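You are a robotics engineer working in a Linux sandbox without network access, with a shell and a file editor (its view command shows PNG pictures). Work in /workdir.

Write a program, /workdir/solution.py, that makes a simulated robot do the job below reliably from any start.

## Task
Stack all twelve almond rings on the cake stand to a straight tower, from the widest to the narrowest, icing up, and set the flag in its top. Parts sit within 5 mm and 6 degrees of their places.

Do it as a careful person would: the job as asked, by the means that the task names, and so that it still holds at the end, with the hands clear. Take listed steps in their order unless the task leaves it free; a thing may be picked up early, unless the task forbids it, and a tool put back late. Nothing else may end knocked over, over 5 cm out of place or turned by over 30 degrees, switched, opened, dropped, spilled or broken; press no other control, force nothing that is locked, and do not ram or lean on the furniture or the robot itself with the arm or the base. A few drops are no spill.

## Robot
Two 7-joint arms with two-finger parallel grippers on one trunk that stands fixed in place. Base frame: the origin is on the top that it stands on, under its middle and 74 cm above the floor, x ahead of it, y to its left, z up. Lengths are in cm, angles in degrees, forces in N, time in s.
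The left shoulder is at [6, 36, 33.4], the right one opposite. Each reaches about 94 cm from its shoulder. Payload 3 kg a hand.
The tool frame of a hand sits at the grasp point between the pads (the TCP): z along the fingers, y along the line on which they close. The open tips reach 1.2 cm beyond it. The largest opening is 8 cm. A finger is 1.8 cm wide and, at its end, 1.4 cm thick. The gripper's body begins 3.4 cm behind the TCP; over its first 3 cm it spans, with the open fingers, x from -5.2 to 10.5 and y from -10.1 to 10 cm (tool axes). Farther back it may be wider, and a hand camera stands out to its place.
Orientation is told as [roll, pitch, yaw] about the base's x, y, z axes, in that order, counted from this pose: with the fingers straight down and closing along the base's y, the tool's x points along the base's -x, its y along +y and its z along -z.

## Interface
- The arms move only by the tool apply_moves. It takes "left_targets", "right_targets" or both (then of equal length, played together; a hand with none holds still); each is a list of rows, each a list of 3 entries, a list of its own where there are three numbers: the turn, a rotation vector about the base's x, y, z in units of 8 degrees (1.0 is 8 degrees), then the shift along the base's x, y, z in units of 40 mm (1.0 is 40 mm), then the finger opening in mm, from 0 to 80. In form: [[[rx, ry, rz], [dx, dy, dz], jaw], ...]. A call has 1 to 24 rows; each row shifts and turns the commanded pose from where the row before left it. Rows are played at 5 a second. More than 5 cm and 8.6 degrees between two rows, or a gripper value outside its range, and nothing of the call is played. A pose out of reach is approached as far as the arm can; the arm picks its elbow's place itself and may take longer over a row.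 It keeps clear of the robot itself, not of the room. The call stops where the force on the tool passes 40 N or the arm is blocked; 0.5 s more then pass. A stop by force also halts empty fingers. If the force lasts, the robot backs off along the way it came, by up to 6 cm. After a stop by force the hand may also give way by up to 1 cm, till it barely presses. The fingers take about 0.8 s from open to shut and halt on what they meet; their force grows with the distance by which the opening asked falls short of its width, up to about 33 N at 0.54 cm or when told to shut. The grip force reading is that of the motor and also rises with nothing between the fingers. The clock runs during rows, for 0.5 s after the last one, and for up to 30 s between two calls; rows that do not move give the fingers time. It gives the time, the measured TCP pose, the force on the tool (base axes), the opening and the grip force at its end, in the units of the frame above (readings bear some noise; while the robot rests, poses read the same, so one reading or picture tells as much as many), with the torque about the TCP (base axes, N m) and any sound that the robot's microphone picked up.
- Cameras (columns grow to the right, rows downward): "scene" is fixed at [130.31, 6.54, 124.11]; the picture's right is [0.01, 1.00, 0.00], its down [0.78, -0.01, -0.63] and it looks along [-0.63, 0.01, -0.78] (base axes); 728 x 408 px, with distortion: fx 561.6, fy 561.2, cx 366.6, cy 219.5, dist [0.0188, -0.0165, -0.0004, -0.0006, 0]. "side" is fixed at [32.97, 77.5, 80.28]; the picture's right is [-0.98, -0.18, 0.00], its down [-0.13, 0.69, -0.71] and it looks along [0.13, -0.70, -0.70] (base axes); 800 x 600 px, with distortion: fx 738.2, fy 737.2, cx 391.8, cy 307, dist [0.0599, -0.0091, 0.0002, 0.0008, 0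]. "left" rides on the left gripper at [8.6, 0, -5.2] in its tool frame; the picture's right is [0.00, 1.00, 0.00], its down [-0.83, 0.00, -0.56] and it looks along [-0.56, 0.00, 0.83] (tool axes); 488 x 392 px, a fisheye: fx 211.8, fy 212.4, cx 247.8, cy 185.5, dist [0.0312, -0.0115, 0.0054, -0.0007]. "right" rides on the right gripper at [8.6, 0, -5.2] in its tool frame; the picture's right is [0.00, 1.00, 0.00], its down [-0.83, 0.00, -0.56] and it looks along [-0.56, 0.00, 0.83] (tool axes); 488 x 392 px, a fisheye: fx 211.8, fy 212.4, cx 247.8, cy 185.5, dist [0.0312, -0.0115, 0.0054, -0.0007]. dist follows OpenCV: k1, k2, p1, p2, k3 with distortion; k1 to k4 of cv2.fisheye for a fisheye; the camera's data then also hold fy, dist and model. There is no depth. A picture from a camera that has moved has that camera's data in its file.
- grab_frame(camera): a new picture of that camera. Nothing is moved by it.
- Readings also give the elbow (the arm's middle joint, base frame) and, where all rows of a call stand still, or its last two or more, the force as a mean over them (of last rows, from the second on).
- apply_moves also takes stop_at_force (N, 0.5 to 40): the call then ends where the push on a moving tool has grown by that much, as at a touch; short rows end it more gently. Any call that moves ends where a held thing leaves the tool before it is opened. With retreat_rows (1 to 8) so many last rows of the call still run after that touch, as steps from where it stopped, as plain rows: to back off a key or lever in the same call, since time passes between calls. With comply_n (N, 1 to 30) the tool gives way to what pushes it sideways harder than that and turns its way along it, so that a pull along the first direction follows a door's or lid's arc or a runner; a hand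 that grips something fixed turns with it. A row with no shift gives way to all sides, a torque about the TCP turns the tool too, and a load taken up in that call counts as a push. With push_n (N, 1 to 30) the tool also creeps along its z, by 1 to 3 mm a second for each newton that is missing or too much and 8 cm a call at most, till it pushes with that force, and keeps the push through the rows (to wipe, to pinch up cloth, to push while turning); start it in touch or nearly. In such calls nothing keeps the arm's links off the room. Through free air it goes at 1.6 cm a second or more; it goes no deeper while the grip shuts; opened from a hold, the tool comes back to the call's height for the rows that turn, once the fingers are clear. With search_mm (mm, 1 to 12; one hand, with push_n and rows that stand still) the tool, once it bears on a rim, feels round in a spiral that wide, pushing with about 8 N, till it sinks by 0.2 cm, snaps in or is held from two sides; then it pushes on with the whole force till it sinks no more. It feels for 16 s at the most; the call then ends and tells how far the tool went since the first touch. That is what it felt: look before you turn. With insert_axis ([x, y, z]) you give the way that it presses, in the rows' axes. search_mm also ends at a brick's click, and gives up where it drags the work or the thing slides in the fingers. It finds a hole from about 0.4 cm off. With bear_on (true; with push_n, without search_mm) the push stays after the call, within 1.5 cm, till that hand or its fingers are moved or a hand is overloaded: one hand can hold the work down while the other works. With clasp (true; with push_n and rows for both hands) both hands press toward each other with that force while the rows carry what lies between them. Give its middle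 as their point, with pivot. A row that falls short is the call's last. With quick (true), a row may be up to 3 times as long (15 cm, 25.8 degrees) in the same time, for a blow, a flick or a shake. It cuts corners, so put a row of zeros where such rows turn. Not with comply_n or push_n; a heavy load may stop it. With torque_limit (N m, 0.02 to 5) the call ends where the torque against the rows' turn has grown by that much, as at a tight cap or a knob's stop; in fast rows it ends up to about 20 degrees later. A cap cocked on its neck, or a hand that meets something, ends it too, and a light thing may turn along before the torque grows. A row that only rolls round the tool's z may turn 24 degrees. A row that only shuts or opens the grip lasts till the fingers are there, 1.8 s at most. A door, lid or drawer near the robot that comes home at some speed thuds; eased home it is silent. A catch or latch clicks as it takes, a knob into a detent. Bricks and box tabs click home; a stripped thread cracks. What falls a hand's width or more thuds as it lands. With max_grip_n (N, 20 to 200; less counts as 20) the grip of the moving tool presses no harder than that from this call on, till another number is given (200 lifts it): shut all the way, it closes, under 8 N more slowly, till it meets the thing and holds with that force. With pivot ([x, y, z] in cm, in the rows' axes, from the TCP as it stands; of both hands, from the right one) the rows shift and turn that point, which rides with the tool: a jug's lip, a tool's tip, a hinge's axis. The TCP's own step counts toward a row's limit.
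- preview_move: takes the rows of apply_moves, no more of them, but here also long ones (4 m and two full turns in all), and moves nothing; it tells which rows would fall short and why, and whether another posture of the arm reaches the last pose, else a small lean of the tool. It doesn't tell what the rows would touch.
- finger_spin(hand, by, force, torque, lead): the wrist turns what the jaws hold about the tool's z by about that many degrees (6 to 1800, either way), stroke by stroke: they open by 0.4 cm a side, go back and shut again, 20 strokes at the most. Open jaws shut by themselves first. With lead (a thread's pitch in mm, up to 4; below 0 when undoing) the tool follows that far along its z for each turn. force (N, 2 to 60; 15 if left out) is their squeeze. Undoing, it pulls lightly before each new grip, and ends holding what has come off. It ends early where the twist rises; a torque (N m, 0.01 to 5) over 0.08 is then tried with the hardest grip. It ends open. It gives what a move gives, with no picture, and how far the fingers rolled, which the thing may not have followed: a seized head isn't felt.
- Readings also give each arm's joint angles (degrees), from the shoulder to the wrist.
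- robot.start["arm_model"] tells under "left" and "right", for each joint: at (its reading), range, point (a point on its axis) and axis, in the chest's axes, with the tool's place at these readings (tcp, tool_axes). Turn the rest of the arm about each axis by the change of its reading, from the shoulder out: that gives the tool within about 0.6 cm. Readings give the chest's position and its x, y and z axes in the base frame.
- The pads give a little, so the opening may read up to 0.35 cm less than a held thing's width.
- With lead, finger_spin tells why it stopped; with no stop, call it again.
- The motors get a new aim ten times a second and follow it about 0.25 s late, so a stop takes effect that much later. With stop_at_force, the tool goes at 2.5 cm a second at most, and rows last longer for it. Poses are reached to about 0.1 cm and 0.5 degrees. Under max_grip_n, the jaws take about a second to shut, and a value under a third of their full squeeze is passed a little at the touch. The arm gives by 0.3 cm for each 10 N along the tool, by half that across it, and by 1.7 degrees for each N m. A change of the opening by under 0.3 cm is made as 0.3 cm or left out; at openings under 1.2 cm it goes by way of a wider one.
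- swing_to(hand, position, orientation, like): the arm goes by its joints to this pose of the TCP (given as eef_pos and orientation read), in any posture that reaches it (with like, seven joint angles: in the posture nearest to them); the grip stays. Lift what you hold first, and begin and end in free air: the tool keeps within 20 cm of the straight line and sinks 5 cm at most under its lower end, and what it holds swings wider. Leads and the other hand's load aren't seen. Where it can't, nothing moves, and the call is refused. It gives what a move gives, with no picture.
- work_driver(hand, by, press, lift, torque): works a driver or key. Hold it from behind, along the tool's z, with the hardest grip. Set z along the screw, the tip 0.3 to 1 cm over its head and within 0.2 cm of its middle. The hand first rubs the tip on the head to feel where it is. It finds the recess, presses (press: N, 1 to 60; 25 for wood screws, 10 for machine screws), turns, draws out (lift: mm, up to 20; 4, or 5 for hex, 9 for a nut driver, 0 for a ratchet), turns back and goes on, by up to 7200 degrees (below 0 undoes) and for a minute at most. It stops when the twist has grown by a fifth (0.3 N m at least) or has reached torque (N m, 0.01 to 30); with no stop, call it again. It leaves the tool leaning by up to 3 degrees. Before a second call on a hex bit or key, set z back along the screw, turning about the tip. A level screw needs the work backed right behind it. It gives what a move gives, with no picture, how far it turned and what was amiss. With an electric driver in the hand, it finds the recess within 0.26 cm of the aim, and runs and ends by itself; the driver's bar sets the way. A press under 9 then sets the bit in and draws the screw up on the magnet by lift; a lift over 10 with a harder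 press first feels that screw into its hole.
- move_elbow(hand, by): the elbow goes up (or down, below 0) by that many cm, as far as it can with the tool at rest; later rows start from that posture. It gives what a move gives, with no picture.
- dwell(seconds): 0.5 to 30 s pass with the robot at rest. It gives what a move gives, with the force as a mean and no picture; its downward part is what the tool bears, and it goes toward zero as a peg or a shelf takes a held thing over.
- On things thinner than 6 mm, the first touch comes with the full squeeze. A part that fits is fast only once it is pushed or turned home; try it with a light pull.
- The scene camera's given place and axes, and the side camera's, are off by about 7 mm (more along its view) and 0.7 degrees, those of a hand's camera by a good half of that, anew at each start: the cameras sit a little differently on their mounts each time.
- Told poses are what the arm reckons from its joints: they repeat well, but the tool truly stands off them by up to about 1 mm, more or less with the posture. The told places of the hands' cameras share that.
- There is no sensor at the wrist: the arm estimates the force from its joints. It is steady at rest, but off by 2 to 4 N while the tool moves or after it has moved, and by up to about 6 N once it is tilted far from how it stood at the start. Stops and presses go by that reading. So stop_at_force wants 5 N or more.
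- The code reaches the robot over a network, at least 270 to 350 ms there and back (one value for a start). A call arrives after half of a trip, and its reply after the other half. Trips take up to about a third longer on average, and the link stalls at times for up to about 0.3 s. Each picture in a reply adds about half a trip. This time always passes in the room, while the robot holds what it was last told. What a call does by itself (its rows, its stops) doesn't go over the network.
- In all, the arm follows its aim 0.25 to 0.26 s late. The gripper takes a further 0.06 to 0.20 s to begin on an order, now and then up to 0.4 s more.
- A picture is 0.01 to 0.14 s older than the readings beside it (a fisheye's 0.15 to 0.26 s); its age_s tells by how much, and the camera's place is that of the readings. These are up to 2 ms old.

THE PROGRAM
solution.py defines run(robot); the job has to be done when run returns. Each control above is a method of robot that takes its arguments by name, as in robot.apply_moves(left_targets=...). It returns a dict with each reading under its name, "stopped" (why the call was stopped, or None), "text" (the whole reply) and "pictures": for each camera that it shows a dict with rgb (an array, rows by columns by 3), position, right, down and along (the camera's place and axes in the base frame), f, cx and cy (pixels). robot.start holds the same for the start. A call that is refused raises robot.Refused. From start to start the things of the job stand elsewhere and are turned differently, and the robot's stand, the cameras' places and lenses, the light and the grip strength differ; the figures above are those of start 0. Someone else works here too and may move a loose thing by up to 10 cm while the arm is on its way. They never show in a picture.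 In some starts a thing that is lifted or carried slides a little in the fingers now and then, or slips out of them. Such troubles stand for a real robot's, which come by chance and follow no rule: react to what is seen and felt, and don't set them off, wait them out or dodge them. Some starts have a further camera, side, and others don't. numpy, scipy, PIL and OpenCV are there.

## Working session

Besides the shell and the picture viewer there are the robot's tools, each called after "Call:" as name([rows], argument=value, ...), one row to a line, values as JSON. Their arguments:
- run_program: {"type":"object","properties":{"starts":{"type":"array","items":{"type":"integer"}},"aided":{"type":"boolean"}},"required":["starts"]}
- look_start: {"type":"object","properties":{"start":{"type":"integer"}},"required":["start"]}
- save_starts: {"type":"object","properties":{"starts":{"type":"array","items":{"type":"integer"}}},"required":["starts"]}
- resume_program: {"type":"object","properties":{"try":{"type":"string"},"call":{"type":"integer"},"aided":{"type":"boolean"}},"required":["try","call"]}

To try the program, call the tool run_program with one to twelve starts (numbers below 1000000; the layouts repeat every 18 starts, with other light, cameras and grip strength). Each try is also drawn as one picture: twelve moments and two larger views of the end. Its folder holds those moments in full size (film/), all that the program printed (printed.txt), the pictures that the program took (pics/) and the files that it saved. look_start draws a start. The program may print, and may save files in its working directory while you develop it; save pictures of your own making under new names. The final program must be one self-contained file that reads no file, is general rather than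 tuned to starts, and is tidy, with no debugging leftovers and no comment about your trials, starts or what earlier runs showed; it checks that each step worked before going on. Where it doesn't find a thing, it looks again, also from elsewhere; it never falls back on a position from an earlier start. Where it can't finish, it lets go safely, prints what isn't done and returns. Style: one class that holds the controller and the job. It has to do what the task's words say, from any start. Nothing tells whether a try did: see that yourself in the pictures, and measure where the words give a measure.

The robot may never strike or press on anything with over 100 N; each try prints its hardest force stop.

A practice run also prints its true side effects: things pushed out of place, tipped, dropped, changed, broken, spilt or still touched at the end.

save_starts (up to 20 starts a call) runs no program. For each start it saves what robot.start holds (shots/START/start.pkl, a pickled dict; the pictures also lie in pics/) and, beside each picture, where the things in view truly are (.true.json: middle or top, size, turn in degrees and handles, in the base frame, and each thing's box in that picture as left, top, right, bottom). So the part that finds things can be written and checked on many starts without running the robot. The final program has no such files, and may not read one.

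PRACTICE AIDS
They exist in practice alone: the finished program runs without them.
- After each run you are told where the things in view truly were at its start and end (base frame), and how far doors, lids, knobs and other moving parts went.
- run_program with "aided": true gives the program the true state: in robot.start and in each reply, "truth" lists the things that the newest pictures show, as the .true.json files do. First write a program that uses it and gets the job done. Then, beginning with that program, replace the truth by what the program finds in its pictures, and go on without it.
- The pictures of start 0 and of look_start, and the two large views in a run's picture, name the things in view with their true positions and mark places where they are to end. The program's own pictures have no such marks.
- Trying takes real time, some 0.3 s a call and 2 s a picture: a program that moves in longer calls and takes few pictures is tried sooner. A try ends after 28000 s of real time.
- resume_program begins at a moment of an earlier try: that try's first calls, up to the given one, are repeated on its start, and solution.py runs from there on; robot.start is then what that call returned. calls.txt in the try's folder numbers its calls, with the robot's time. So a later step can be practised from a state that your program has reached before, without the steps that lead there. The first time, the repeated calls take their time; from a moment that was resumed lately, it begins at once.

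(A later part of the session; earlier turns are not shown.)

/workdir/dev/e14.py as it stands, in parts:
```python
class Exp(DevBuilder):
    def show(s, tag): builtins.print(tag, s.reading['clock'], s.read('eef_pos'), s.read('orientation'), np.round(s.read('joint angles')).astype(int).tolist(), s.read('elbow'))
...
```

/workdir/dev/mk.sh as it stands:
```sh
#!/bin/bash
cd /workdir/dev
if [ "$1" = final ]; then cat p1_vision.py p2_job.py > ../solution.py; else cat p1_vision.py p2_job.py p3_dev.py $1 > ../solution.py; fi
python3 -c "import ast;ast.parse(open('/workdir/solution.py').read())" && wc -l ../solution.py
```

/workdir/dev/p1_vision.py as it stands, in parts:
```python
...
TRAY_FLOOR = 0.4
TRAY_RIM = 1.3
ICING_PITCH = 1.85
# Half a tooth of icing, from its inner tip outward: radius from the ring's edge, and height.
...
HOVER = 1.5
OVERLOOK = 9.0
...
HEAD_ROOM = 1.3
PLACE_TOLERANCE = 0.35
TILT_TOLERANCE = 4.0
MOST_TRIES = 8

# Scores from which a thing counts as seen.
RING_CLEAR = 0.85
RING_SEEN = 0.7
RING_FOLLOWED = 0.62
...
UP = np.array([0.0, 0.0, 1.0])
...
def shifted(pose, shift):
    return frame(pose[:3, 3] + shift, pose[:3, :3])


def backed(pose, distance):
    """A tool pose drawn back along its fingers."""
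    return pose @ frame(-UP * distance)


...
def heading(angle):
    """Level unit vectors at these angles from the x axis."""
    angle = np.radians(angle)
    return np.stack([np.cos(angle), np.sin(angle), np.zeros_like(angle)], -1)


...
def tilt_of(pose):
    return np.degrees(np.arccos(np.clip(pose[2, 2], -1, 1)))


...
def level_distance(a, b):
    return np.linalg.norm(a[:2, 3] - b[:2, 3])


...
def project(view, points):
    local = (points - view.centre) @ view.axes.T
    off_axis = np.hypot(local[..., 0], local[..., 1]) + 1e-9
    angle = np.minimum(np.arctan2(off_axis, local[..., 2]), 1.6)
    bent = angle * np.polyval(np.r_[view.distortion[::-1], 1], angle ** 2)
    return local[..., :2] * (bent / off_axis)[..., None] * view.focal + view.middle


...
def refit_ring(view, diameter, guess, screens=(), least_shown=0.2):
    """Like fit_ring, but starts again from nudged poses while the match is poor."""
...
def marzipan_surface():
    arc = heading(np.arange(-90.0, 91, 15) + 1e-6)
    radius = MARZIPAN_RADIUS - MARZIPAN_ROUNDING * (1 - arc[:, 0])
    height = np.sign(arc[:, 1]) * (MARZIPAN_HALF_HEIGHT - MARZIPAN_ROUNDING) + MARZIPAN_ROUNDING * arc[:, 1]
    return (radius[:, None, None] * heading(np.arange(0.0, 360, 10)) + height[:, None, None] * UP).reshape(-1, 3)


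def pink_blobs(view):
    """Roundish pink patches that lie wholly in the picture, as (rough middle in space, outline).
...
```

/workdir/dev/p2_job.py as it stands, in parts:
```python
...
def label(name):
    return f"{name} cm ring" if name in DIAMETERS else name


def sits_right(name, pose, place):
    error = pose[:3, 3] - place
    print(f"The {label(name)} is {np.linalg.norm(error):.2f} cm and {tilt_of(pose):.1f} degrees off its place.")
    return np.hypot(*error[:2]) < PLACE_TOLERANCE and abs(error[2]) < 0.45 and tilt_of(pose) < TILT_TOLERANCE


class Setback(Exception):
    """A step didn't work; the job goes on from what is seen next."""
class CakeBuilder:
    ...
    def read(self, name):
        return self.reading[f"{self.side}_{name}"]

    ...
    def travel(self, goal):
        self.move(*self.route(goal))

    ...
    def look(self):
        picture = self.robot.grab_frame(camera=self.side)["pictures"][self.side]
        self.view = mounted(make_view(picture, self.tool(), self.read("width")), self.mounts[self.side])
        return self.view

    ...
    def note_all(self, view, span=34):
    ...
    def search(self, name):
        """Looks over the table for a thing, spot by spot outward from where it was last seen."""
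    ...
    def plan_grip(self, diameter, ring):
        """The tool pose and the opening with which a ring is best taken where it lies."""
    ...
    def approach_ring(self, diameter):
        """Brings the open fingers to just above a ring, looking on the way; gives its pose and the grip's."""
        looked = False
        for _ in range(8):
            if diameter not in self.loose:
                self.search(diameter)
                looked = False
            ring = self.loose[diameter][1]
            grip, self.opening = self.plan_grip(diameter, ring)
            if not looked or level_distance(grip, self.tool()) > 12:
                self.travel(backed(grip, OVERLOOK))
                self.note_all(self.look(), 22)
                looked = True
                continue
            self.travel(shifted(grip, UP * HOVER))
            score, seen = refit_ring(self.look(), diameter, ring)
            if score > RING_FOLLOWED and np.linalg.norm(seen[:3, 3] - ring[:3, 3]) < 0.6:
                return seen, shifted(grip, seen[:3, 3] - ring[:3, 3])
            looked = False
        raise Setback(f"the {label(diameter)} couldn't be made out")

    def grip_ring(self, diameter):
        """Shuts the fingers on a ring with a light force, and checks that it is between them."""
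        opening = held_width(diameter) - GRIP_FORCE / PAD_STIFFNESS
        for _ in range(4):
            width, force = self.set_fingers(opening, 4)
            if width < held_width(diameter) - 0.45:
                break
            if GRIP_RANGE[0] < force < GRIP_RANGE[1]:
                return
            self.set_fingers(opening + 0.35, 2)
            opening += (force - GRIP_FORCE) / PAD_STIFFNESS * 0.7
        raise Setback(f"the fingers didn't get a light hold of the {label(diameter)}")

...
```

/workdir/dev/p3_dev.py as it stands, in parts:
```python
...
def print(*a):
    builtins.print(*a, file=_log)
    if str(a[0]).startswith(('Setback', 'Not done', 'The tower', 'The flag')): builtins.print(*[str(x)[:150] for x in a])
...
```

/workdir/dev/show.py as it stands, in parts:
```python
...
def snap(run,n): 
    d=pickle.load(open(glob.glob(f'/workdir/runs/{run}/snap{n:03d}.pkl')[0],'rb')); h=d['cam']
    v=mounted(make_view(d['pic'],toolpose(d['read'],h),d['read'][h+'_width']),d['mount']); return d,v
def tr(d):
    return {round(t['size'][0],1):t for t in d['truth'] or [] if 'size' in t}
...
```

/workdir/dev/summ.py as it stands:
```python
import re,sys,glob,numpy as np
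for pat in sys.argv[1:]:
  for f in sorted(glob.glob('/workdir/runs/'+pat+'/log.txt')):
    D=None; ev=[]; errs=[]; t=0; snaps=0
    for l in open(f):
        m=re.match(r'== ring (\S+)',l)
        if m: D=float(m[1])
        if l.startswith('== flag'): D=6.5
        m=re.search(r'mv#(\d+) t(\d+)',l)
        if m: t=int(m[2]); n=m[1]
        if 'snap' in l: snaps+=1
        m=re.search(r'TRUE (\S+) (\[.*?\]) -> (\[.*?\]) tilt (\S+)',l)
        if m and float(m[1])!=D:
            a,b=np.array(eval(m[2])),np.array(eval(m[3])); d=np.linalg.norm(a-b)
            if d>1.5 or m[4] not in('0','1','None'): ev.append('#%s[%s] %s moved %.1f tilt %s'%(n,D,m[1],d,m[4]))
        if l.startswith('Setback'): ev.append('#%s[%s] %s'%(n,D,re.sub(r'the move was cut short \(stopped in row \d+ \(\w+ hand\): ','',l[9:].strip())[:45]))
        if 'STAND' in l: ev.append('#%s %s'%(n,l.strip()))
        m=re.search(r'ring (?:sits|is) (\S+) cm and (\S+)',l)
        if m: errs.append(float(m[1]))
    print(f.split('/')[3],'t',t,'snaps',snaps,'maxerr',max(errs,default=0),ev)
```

```bash
cd /workdir && python3 dev/summ.py '059_*'; sed -n 1,75p runs/059_start31/log.txt | cut -c1-230
```

```text
059_start31 t 755 snaps 138 maxerr 0.18 ["#56[14.0] the 14.0 cm ring couldn't be made out.", "#85[14.0] the 14.0 cm ring couldn't be made out.", "#114[14.0] the 14.0 cm ring couldn't be made out.", "#143[14.0] the 14.0 cm ring couldn't be made out.", "#172[14.0] the 14.0 cm ring couldn't be made out.", "#201[14.0] the 14.0 cm ring couldn't be made out.", "#466[6.5] the flag doesn't sit right."]
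059_start32 t 452 snaps 79 maxerr 0.16 []
059_start33 t 505 snaps 88 maxerr 0.12 []
059_start34 t 456 snaps 79 maxerr 0.15 []
059_start35 t 491 snaps 85 maxerr 0.14 ['#241[6.0] the held thing left the tool; the commanded p']
059_start36 t 510 snaps 89 maxerr 0.16 []
      snap 0 ['next_step', 'survey']
    note_all find_stand 0.98 (array([36.16, 11.79,  3.15]), np.float64(0.0))
      seen 13.2(58.2,38.0) 9.2(46.1,28.1) 6.8(58.2,37.9) | stand [36.2 11.8] | flag (array([50. , 19.2,  2. ]), 58, 0.31)
      snap 1 ['next_step', 'survey']
      seen 13.2(58.2,38.0) 9.2(46.1,28.1) 6.8(58.2,37.9) | stand [36.2 11.8] | flag (array([50. , 19.2,  2. ]), 58, 0.31)
      mv#3 t6 13 [68.77, -52.84, 34.98] [0.1, -0.1, -14.8] w 8.0 0.0 F [-1.1, 1.5, 1.9] q [-10, 17, -6, 93, 2, 70, -2] pv 0
      mv#5 t11 15 [36.79, 5.54, 22.21] [0.1, 19.9, -83.7] w 2.44 0.0 F [-1.8, -0.9, -1.5] q [27, -2, 22, 136, -12, 63, -28] pv 1
      snap 2 ['search', 'look_down_at']
      seen 13.2(58.2,38.0) 11.6(59.3,18.4) 9.2(45.8,27.7) 6.8(58.2,37.9) 5.2(59.0,18.3) | stand [36.2 11.8] | flag (array([49.8, 19. ,  2. ]), 57, 0.39)
      mv#8 t16 13 [55.25, 22.17, 22.12] [-0.3, 19.9, -55.7] w 2.44 0.0 F [-0.4, -1.4, -1.0] q [12, 11, 7, 120, -14, 67, -28] pv 1
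      snap 3 ['search', 'look_down_at']
      seen 13.2(58.4,38.1) 11.6(59.7,18.6) 10.8(70.0,28.9) 9.2(46.1,28.0) 6.8(58.3,37.9) 5.2(59.6,18.7) | stand [36.2 11.8] | flag (array([49.8, 19. ,  2. ]), 57, 0.39)
      mv#11 t20 11 [36.9, 29.51, 22.12] [0.0, 20.0, -48.6] w 2.44 0.0 F [1.0, -1.9, -2.1] q [11, -21, 6, 157, -10, 62, -26] pv 1
      snap 4 ['search', 'look_down_at']
      seen 13.2(58.4,38.1) 11.6(59.7,18.6) 10.8(70.0,28.9) 9.2(46.1,28.0) 6.8(58.3,37.9) 5.2(59.6,18.7) | stand [36.2 11.8] | flag (array([49.8, 19. ,  2. ]), 57, 0.39)
      mv#14 t26 19 [23.22, -9.42, 22.17] [0.2, 20.1, -64.6] w 2.44 0.0 F [0.8, -0.7, -1.1] q [37, 10, 32, 122, -4, 70, 8] pv 1
      snap 5 ['search', 'look_down_at']
      seen 14.0(7.4,-15.5) 13.2(58.4,38.1) 12.4(27.1,-13.4) 11.6(59.7,18.6) 10.8(70.0,28.9) 10.0(16.1,-2.6) 9.2(46.1,28.0) 7.6(7.8,-15.2) 6.8(58.3,37.9) 6.0(27.0,-13.3) 5.2(59.6,18.7) | stand [36.2 11.8] | flag (array([49.8, 19. ,
      mv#17 t31 13 [34.05, 11.94, 13.97] [-0.3, 0.2, -3.8] w 2.44 0.0 F [1.4, 0.3, 1.2] q [21, -8, 21, 162, 7, 26, 32] pv 1
      snap 6 ['calibrate', 'calibrate']
    calibrate find_stand 1.0 (array([36.31, 11.8 ,  3.07]), np.float64(0.0))
      mv#20 t36 13 [42.6, 13.08, 13.29] [-0.1, 34.1, -38.5] w 2.44 0.0 F [0.2, -1.1, -1.5] q [19, 19, 15, 125, -7, 72, 0] pv 1
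      snap 7 ['calibrate', 'calibrate']
    calibrate find_stand 1.0 (array([36.1 , 11.83,  3.02]), np.float64(0.0))
      mv#23 t39 9 [28.84, 7.69, 11.79] [20.5, 14.9, -61.1] w 2.44 0.0 F [-0.2, -1.6, -0.8] q [33, 2, 25, 153, -33, 44, 21] pv 1
      snap 8 ['calibrate', 'calibrate']
    calibrate find_stand 0.99 (array([36.19, 11.74,  2.97]), np.float64(0.0))
      mv#26 t44 15 [44.14, 9.37, 11.83] [-20.6, 14.8, -106.5] w 2.44 0.0 F [-1.1, -0.7, -3.8] q [18, 20, 20, 125, -14, 62, -57] pv 1
      snap 9 ['calibrate', 'calibrate']
    calibrate find_stand 0.96 (array([35.89, 11.78,  3.08]), np.float64(0.0))
      mv#29 t47 10 [29.73, 13.4, 13.25] [0.0, 34.1, -143.8] w 2.44 0.1 F [-0.8, -1.8, -1.8] q [28, -10, 27, 165, -54, 38, -42] pv 1
      snap 10 ['calibrate', 'calibrate']
    calibrate find_stand 0.99 (array([36.02, 11.89,  2.95]), np.float64(0.0))
      mv#32 t52 13 [37.18, 11.7, 14.0] [0.2, 5.0, 176.3] w 2.44 0.0 F [-0.8, -1.0, -1.0] q [38, -4, 0, 160, -8, 20, -139] pv 1
      snap 11 ['calibrate', 'calibrate']
    calibrate find_stand 0.95 (array([35.86, 11.97,  3.07]), np.float64(0.0))
mount [-0.33  0.19  0.01 -0.01 -0.19 -0.32]
== ring 14.0
      mv#35 t59 24 [13.71, -15.97, 10.72] [0.1, -7.0, -104.7] w 1.85 0.0 F [1.0, -1.1, 1.7] q [72, 17, 9, 137, 0, 20, -24] pv 1
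      snap 12 ['pick_ring', 'approach_ring']
      seen 14.0(7.3,-15.6) 13.2(58.4,38.1) 12.4(27.2,-13.4) 11.6(59.7,18.6) 10.8(70.0,28.9) 10.0(16.1,-2.6) 9.2(46.1,28.0) 8.4(17.8,-26.7) 7.6(7.4,-15.5) 6.8(58.3,37.9) 6.0(27.1,-13.4) 5.2(59.6,18.7) | stand [36.1 11.9] | flag (ar
      mv#38 t65 9 [1.21, -16.08, 10.63] [0.0, 0.0, -85.0] w 1.85 0.1 F [2.3, 0.1, -0.9] q [32, 38, 61, 129, -52, 43, 45] pv 1
      snap 13 ['pick_ring', 'approach_ring']
      seen 14.0(7.3,-15.6) 13.2(58.4,38.1) 12.4(27.2,-13.4) 11.6(59.7,18.6) 10.8(70.0,28.9) 10.0(16.1,-2.6) 9.2(46.1,28.0) 8.4(17.8,-26.7) 7.6(7.3,-15.5) 6.8(58.3,37.9) 6.0(27.1,-13.4) 5.2(59.6,18.7) | stand [36.1 11.9] | flag (ar
      mv#41 t69 8 [13.26, -13.92, 10.59] [-0.1, 0.2, -75.0] w 1.85 0.1 F [0.1, -0.5, -1.4] q [18, 35, 61, 133, -50, 40, 41] pv 1
      snap 14 ['pick_ring', 'approach_ring']
      seen 14.0(7.3,-15.6) 13.2(58.4,38.1) 12.4(27.0,-13.3) 11.6(59.7,18.6) 10.8(70.0,28.9) 10.0(16.1,-2.6) 9.2(46.1,28.0) 8.4(17.8,-26.7) 7.6(7.3,-15.5) 6.8(58.3,37.9) 6.0(26.9,-13.3) 5.2(59.6,18.7) | stand [36.1 11.9] | flag (ar
      mv#44 t73 8 [1.18, -16.07, 10.64] [0.1, -0.1, -84.9] w 1.85 0.0 F [2.3, -0.2, -0.4] q [32, 38, 61, 129, -52, 43, 46] pv 1
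      snap 15 ['pick_ring', 'approach_ring']
      seen 14.0(7.3,-15.6) 13.2(58.4,38.1) 12.4(27.0,-13.3) 11.6(59.7,18.6) 10.8(70.0,28.9) 10.0(16.1,-2.6) 9.2(46.1,28.0) 8.4(17.8,-26.7) 7.6(7.3,-15.5) 6.8(58.3,37.9) 6.0(26.9,-13.3) 5.2(59.6,18.7) | stand [36.1 11.9] | flag (ar
      mv#47 t77 8 [13.31, -13.93, 10.66] [-0.1, 0.0, -75.2] w 1.85 0.0 F [0.1, 0.3, 0.1] q [17, 34, 61, 133, -50, 40, 40] pv 1
      snap 16 ['pick_ring', 'approach_ring']
      seen 14.0(7.3,-15.6) 13.2(58.4,38.1) 12.4(27.0,-13.4) 11.6(59.7,18.6) 10.8(70.0,28.9) 10.0(16.1,-2.6) 9.2(46.1,28.0) 8.4(17.8,-26.7) 7.6(7.3,-15.6) 6.8(58.3,37.9) 6.0(26.8,-13.2) 5.2(59.6,18.7) | stand [36.1 11.9] | flag (ar
      mv#50 t82 8 [1.18, -16.1, 10.63] [0.0, 0.2, -84.7] w 1.85 0.0 F [3.4, -0.8, -1.1] q [32, 38, 61, 129, -52, 44, 45] pv 1
      snap 17 ['pick_ring', 'approach_ring']
      seen 14.0(7.3,-15.6) 13.2(58.4,38.1) 12.4(27.0,-13.4) 11.6(59.7,18.6) 10.8(70.0,28.9) 10.0(16.1,-2.6) 9.2(46.1,28.0) 8.4(17.8,-26.7) 7.6(7.3,-15.5) 6.8(58.3,37.9) 6.0(26.8,-13.2) 5.2(59.6,18.7) | stand [36.1 11.9] | flag (ar
      mv#53 t86 8 [13.29, -13.9, 10.66] [-0.1, 0.0, -75.1] w 1.85 0.0 F [0.3, -0.5, -2.8] q [18, 34, 61, 133, -50, 40, 40] pv 1
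      snap 18 ['pick_ring', 'approach_ring']
      seen 14.0(7.3,-15.6) 13.2(58.4,38.1) 12.4(27.0,-13.3) 11.6(59.7,18.6) 10.8(70.0,28.9) 10.0(16.1,-2.6) 9.2(46.1,28.0) 8.4(17.8,-26.7) 7.6(7.3,-15.6) 6.8(58.3,37.9) 6.0(26.8,-13.2) 5.2(59.6,18.7) | stand [36.1 11.9] | flag (ar
      mv#56 t90 8 [1.17, -16.13, 10.62] [0.0, 0.2, -85.0] w 1.85 0.1 F [1.8, 0.6, -1.2] q [33, 38, 61, 129, -52, 43, 45] pv 1
      snap 19 ['pick_ring', 'approach_ring']
      seen 14.0(7.3,-15.6) 13.2(58.4,38.1) 12.4(27.0,-13.3) 11.6(59.7,18.6) 10.8(70.0,28.9) 10.0(16.1,-2.6) 9.2(46.1,28.0) 8.4(17.8,-26.7) 7.6(7.3,-15.5) 6.8(58.3,37.9) 6.0(26.8,-13.2) 5.2(59.6,18.7) | stand [36.1 11.9] | flag (ar
Setback: the 14.0 cm ring couldn't be made out.
      mv#58 t93 3 [1.18, -16.12, 10.62] [0.0, 0.2, -85.0] w 2.33 0.1 F [1.8, 0.7, -1.4] q [33, 38, 61, 129, -52, 43, 45] pv 0
      mv#59 t94 5 [1.19, -16.06, 16.63] [0.0, 0.2, -85.0] w 2.33 0.1 F [0.0, -0.1, -3.6] q [24, 33, 72, 130, -44, 48, 40] pv 0
      mv#61 t100 20 [36.89, 5.64, 12.57] [-0.2, 19.8, -83.8] w 2.33 0.1 F [-1.2, -1.3, -0.7] q [-22, 30, 70, 136, -45, 62, -3] pv 1
      snap 20 ['check_tower', 'look_down_at']
    check_tower find_ring 0.15 (array([40.56, 16.27,  4.74]), np.float64(15.0))
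== ring 14.0
      mv#64 t105 15 [13.2, -13.96, 10.78] [0.0, 0.0, -74.8] w 1.85 0.0 F [1.5, -0.5, -0.6] q [16, 36, 63, 133, -52, 42, 42] pv 1
      snap 21 ['pick_ring', 'approach_ring']
      seen 14.0(7.3,-15.6) 13.2(58.4,38.1) 12.4(27.0,-13.3) 11.6(59.7,18.6) 10.8(70.0,28.9) 10.0(16.1,-2.6) 9.2(46.1,28.0) 8.4(17.8,-26.7) 7.6(7.3,-15.5) 6.8(58.3,37.9) 6.0(26.8,-13.2) 5.2(59.6,18.7) | stand [36.1 11.9] | flag (ar
      mv#67 t110 8 [1.08, -16.1, 10.8] [0.1, 0.2, -84.7] w 1.85 0.1 F [2.0, -0.1, -0.5] q [31, 40, 63, 129, -54, 45, 47] pv 1
      snap 22 ['pick_ring', 'approach_ring']
      seen 14.0(7.3,-15.6) 13.2(58.4,38.1) 12.4(27.0,-13.3) 11.6(59.7,18.6) 10.8(70.0,28.9) 10.0(16.1,-2.6) 9.2(46.1,28.0) 8.4(17.8,-26.7) 7.6(7.3,-15.5) 6.8(58.3,37.9) 6.0(26.8,-13.2) 5.2(59.6,18.7) | stand [36.1 11.9] | flag (ar
```

```bash
cd /workdir && cat dev/show.py; python3 dev/show.py 059_start31 12 13 14 15; grep -n "== flag" runs/059_start31/log.txt; awk '/== flag/{f=1} f' runs/059_start31/log.txt | cut -c1-200 | head -70
```

```text
from t6 import *
import sys
def snap(run,n): 
    d=pickle.load(open(glob.glob(f'/workdir/runs/{run}/snap{n:03d}.pkl')[0],'rb')); h=d['cam']
    v=mounted(make_view(d['pic'],toolpose(d['read'],h),d['read'][h+'_width']),d['mount']); return d,v
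def tr(d):
    return {round(t['size'][0],1):t for t in d['truth'] or [] if 'size' in t}
def draw(d,v,items=(),scale=2):
    im=cv2.resize(d['pic']['rgb'][...,::-1],None,fx=scale,fy=scale,interpolation=cv2.INTER_CUBIC).copy()
    for P,col in items:
        for x,y in (project(v,P)+.5)*scale-.5: cv2.circle(im,(int(round(x)),int(round(y))),1,col,-1)
    return im
if __name__=='__main__':
    ims=[draw(*snap(sys.argv[1],int(n)),scale=2 if len(sys.argv)<5 else 1) for n in sys.argv[2:]]
    k=2 if len(ims)<3 else 3
    while len(ims)>k and len(ims)%k: ims.append(ims[0]*0)
    cv2.imwrite('../my/show.png',np.vstack([np.hstack(ims[i:i+k]) for i in range(0,len(ims),k)]))
567:== flag [[0.55, -0.83, 0.0, 49.94], [0.83, 0.55, 0.0, 19.17], [0.0, 0.0, 1.0, 1.83]]
== flag [[0.55, -0.83, 0.0, 49.94], [0.83, 0.55, 0.0, 19.17], [0.0, 0.0, 1.0, 1.83]]
      mv#448 t707 9 [49.93, 19.12, 11.05] [-0.1, 0.1, -123.4] w 2.62 0.1 F [-0.6, 0.3, 0.3] q [-28, 17, 46, 142, -26, 28, -84] pv 1
      snap 130 ['pick_flag', 'see_marzipan']
      mv#450 t710 12 [50.09, 19.33, 6.52] [-0.1, 0.1, -123.5] w 2.62 0.0 F [0.5, -0.2, 1.1] q [-21, 24, 36, 140, -36, 24, -77] pv 0
      mv#451 t713 4 [50.09, 19.34, 6.52] [-0.1, 0.1, -123.5] w 0.25 2.9 F [0.2, -0.5, 0.7] q [-21, 24, 36, 140, -36, 24, -77] pv 0
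      TRUE 6.5 [50.9, 20.6, 4.2] -> [50.9, 20.6, 7.2] tilt 0 yaw 57.0
      mv#452 t715 5 [50.09, 19.32, 9.56] [-0.1, 0.1, -123.5] w 0.25 3.1 F [1.6, 0.1, -2.3] q [-25, 19, 42, 142, -29, 27, -82] pv 0
      snap 131 ['see_held_flag', 'see_marzipan']
      TRUE 6.5 [50.9, 20.5, 7.2] -> [50.8, 20.5, 24.2] tilt 0 yaw 57.0
      mv#454 t718 6 [50.05, 19.31, 26.52] [-0.1, 0.1, -123.5] w 0.25 3.6 F [1.6, -0.7, -1.7] q [-36, -14, 56, 138, 15, 51, -114] pv 0
      TRUE 6.5 [50.8, 20.5, 24.2] -> [37.3, 12.8, 24.3] tilt 0 yaw 46.0
      mv#456 t721 10 [36.28, 11.79, 26.59] [0.1, 0.0, -135.1] w 0.25 3.3 F [2.2, -1.4, -2.6] q [-12, -35, 51, 151, 32, 57, -121] pv 1
      snap 132 ['see_held_flag', 'see_marzipan']
      TRUE 6.5 [37.3, 12.8, 24.3] -> [37.3, 12.8, 23.3] tilt 0 yaw 46.0
      mv#458 t723 3 [36.28, 11.78, 25.61] [0.1, 0.0, -135.0] w 0.25 3.4 F [0.3, 0.3, -0.6] q [-13, -34, 52, 152, 32, 55, -121] pv 0
      TRUE 6.5 [37.3, 12.8, 23.3] -> [37.3, 12.8, 22.0] tilt 0 yaw 46.0
      mv#459 t725 6 [36.28, 11.81, 24.3] [0.1, 0.0, -135.0] w 0.25 3.5 F [1.0, 0.7, -2.0] q [-13, -32, 53, 153, 33, 52, -121] pv 0
      mv#460 t727 4 [36.27, 11.81, 24.3] [0.1, 0.0, -135.0] w 2.56 0.1 F [1.0, 0.7, -1.9] q [-13, -32, 53, 153, 33, 52, -121] pv 0
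      mv#461 t728 5 [36.21, 11.8, 29.27] [0.1, 0.0, -135.0] w 2.56 0.0 F [0.8, -1.5, -1.9] q [-12, -38, 48, 149, 31, 62, -121] pv 0
      mv#463 t732 11 [35.89, 14.43, 33.08] [0.0, -0.2, -84.9] w 2.56 0.1 F [1.5, -1.4, 0.5] q [-20, -50, 49, 148, 37, 74, -80] pv 1
      snap 133 ['measure_flag', 'look_at']
      mv#466 t737 17 [38.76, 12.45, 33.09] [0.0, -0.1, -165.0] w 2.56 0.0 F [-0.3, 0.1, -1.1] q [-8, -33, 40, 144, 23, 65, -148] pv 1
      snap 134 ['measure_flag', 'look_at']
The flag is 0.51 cm and 1.6 degrees off its place.
Setback: the flag doesn't sit right.
      mv#468 t739 3 [38.75, 12.45, 33.1] [0.0, -0.1, -164.9] w 3.07 0.1 F [-0.2, 0.1, -1.0] q [-8, -33, 40, 144, 23, 65, -148] pv 0
      mv#469 t741 5 [38.65, 12.45, 39.11] [0.0, -0.1, -164.9] w 3.07 0.1 F [-0.5, -0.7, -2.2] q [-8, -36, 37, 137, 21, 74, -148] pv 0
      mv#471 t746 19 [36.79, 5.58, 28.2] [0.0, 20.0, -83.7] w 3.07 0.0 F [0.2, -0.1, -0.5] q [-37, -45, 78, 131, 28, 78, -64] pv 1
      snap 135 ['check_tower', 'look_down_at']
    check_tower find_ring 0.76 (array([36.05, 11.97, 18.36]), np.float64(1.6))
      mv#474 t750 7 [35.68, 14.16, 32.61] [0.1, -0.2, -84.4] w 3.07 0.0 F [1.5, -2.2, -0.3] q [-20, -50, 50, 148, 38, 74, -80] pv 1
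      snap 136 ['measure_flag', 'look_at']
      mv#477 t755 17 [38.52, 12.45, 32.61] [0.0, 0.1, -164.3] w 3.07 0.1 F [-0.3, -1.3, -1.4] q [-8, -33, 40, 144, 23, 64, -147] pv 1
      snap 137 ['measure_flag', 'look_at']
The flag is 0.38 cm and 1.0 degrees off its place.
The tower stands and the flag is set.
cpu 102.34797186
```

View /workdir/my/show.png

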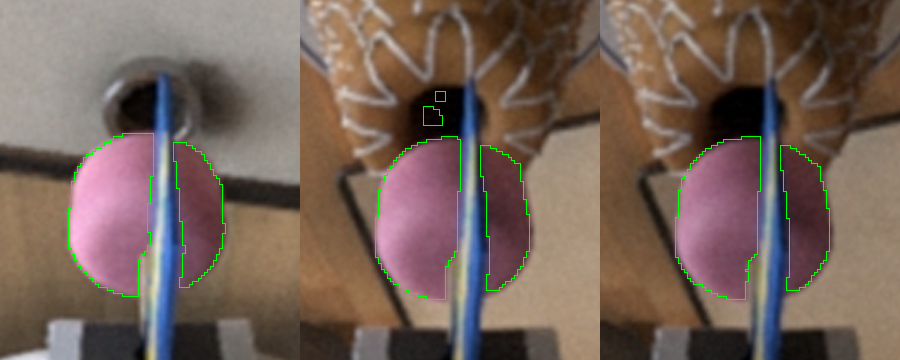

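```bash
cd /workdir/dev && python3 show.py 059_start31 13 14 130 133 134 136
```

```text
(no output)
```

View /workdir/my/show.png

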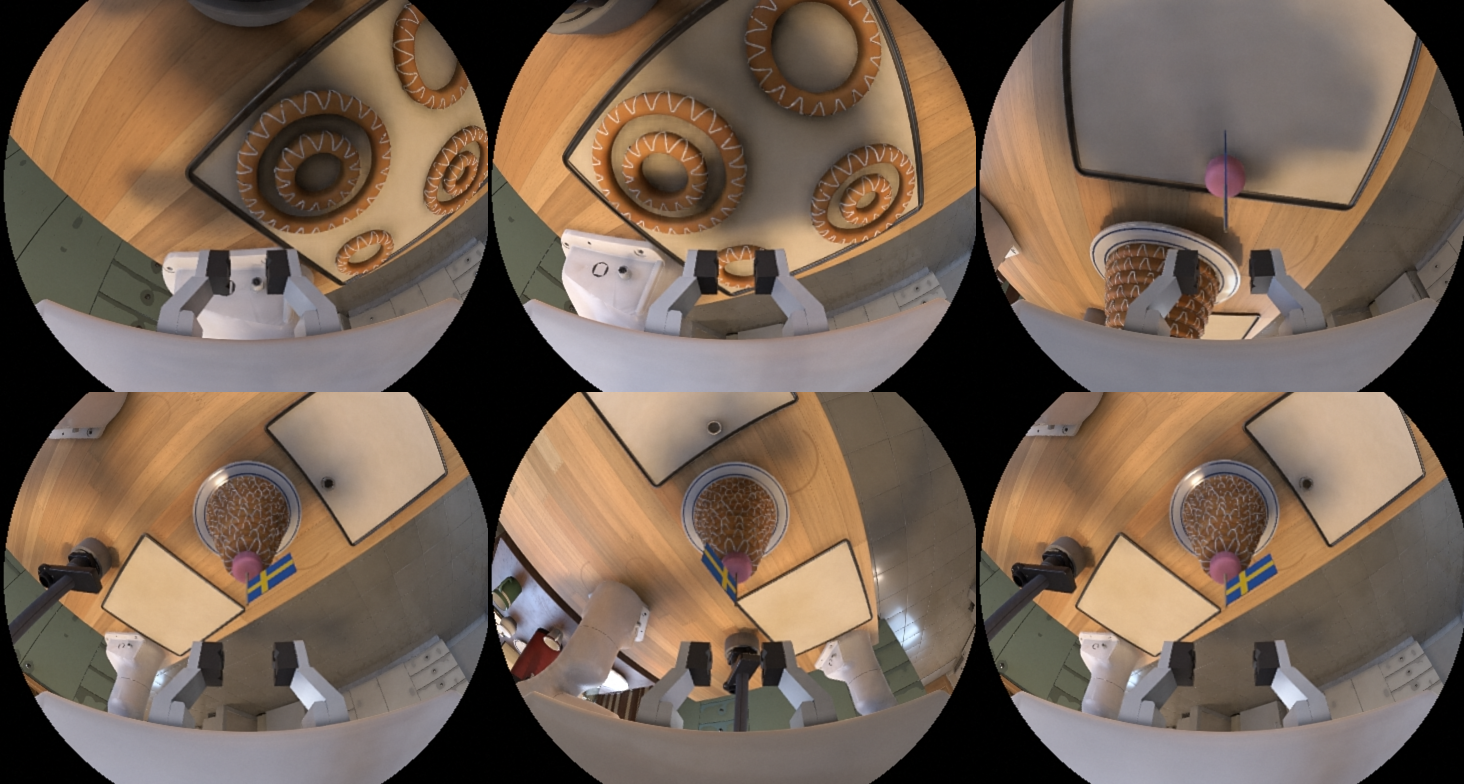

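```bash
cd /workdir/dev && cat t6.py | head -30; cat > t40.py <<'E'
from show import *
ims=[]
for run,n in [(sys.argv[1],int(a)) for a in sys.argv[2:]]:
    d,v=snap(run,n)
    bl=pink_blobs(v)
    for mid,o in bl[:1]:
        c=project(v,mid).round().astype(int); 
        im=d['pic']['rgb'][...,::-1]; s=5; r=35
        crop=cv2.resize(im[c[1]-r:c[1]+r,c[0]-r:c[0]+r],None,fx=s,fy=s,interpolation=cv2.INTER_CUBIC).copy()
        m=cv2.resize(v.pink[c[1]-r:c[1]+r,c[0]-r:c[0]+r],None,fx=s,fy=s,interpolation=cv2.INTER_NEAREST)
        cs,_=cv2.findContours(m,cv2.RETR_LIST,cv2.CHAIN_APPROX_NONE); cv2.drawContours(crop,cs,-1,(0,255,0),1)
        t=tr(d).get(6.5)
        if t:
            P=np.array(t['centre'])-heading(t['yaw'])*1.67-UP*2.23
            pts=(project(v,P+marzipan_surface())-(c-r)+.5)*s
            cv2.polylines(crop,[cv2.convexHull(pts.astype(np.float32)).round().astype(np.int32)],True,(255,255,0),1)
            print(n,P.round(2),mid.round(2))
        ims.append(crop)
while len(ims)%4: ims.append(ims[0]*0)
cv2.imwrite('../my/show.png',np.vstack([np.hstack(ims[i:i+4]) for i in range(0,len(ims),4)]))
E
python3 t40.py 059_start31 128 129 130 132 133 134 136 137
```

```text
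from p1_vision import *
import pickle, json, time, glob
def toolpose(d,h): return frame(d[h+'_eef_pos'],Rotation.from_euler('xyz',d[h+'_orientation'],degrees=True).as_matrix()@TOOL_DOWN)
def truth(i):
    T={}
    for f in glob.glob(f'/workdir/shots/{i}/pics/*.true.json'):
        for t in json.load(open(f))['things']: T[t['size'][0]]=t
    return T
if __name__=='__main__':
  for i in range(18):
    d=pickle.load(open(f'/workdir/shots/{i}/start.pkl','rb')); T=truth(i); h='right' if i==12 else 'left'
    t0=time.time(); v=make_view(d['pictures'][h],toolpose(d,h),8)
    plane=frame((*d[h+'_eef_pos'][:2],1.7)); m,st=plane_map(v,v.icing,plane,36); line=''
    for D in DIAMETERS:
        g=ring_guesses(m,st,plane,D,2); q,p,sz=max([(*fit_ring(v,D,p),sz) for sz,p in g],key=lambda f:f[0])
        e=np.linalg.norm(p[:2,3]-T[D]['centre'][:2])
        line+=' %s%.2f/%02d'%('*' if e<1.5 else ' ',q,sz*1000)
    q,p=find_stand(v,plane[:2,3],30)
    line+=' st %.2f %.1f'%(q,np.linalg.norm(p[:2,3]-T[19.0]['centre'][:2]))
    for c,o in pink_blobs(v):
        p,e=fit_marzipan([(v,o)],frame((*c[:2],1.97)),(9,9,.01)); R,sc=fit_cloth([v],p[:3,3],True)
        line+=' | z%.1f e%.1f d%.1f yaw%+d s%.2f'%(c[2],e,np.linalg.norm(p[:2,3]-(T[6.5]['centre']-1.65*heading(T[6.5]['yaw']))[:2]),wrapped(bearing(R[:,0])-T[6.5]['yaw']),sc)
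    print(i,line,'%.1fs'%(time.time()-t0))
128 [50.09 19.1   1.97] [49.61 20.16  3.44]
129 [50.09 19.1   1.97] [51.03 19.56  3.49]
130 [50.09 19.1   1.97] [50.41 19.91  3.3 ]
132 [36.14 11.6  22.07] [36.51 12.2  22.56]
133 [36.14 11.7  19.57] [35.86 12.68 20.68]
134 [36.14 11.7  19.57] [37.18 11.98 20.99]
136 [36.14 11.7  19.57] [35.86 12.79 20.9 ]
137 [36.14 11.7  19.57] [37.15 11.99 20.99]
```

View /workdir/my/show.png

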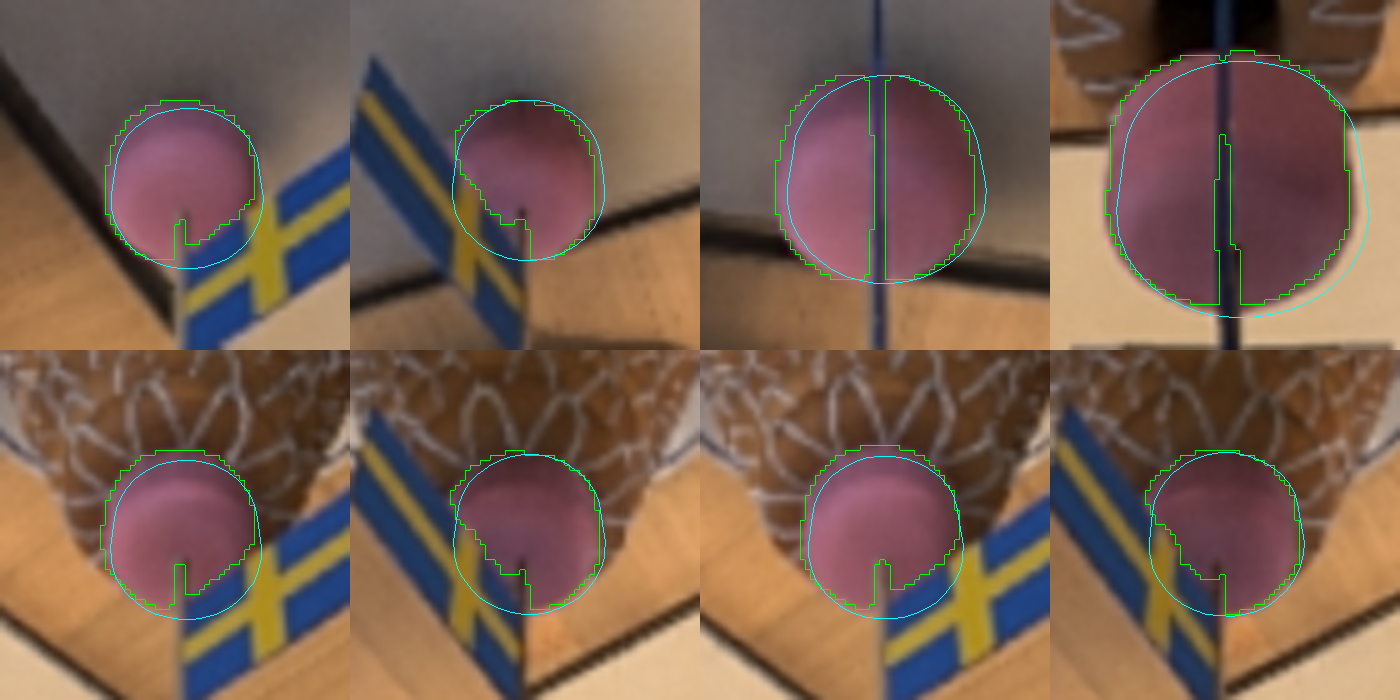

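```bash
cd /workdir/dev && cp p1_vision.py p1_v3.py && cp p2_job.py p2_v3.py && python3 - <<'E'
s=open('p2_job.py').read()
old=s[s.index('        looked = False\n        for _ in range(8):'):s.index('    def grip_ring')]
new='''        overlooked = None
        for _ in range(8):
            self.search(diameter)
            ring = self.loose[diameter][1]
            grip, self.opening = self.plan_grip(diameter, ring)
            if overlooked is None or level_distance(ring, overlooked) > 3:
                self.travel(backed(grip, OVERLOOK))
                self.note_all(self.look(), 22)
                overlooked = ring
                continue
            self.travel(shifted(grip, UP * HOVER))
            score, seen = refit_ring(self.look(), diameter, ring)
            if score > RING_FOLLOWED and np.linalg.norm(seen[:3, 3] - ring[:3, 3]) < 0.6:
                return seen, shifted(grip, seen[:3, 3] - ring[:3, 3])
            overlooked = None
        raise Setback(f"the {label(diameter)} couldn't be made out")

'''
s=s.replace(old,new)
s=s.replace('''    return np.hypot(*error[:2]) < PLACE_TOLERANCE and abs(error[2]) < 0.45 and tilt_of(pose) < TILT_TOLERANCE''',
'''    return np.all([np.hypot(*error[:2]), abs(error[2]), tilt_of(pose)] < PLACE_TOLERANCES)''')
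open('p2_job.py','w').write(s)
s=open('p1_vision.py').read()
s=s.replace('''PLACE_TOLERANCE = 0.35
TILT_TOLERANCE = 4.0
MOST_TRIES = 8
''','''MOST_TRIES = 8
# How far a part may be seen off its place: sideways, in height and in tilt.
PLACE_TOLERANCES = np.array([0.35, 0.7, 4.0])
''').replace('TRAY_RIM = 1.3\n','')
open('p1_vision.py','w').write(s)
E
./mk.sh
```

```text
1401 ../solution.py
```

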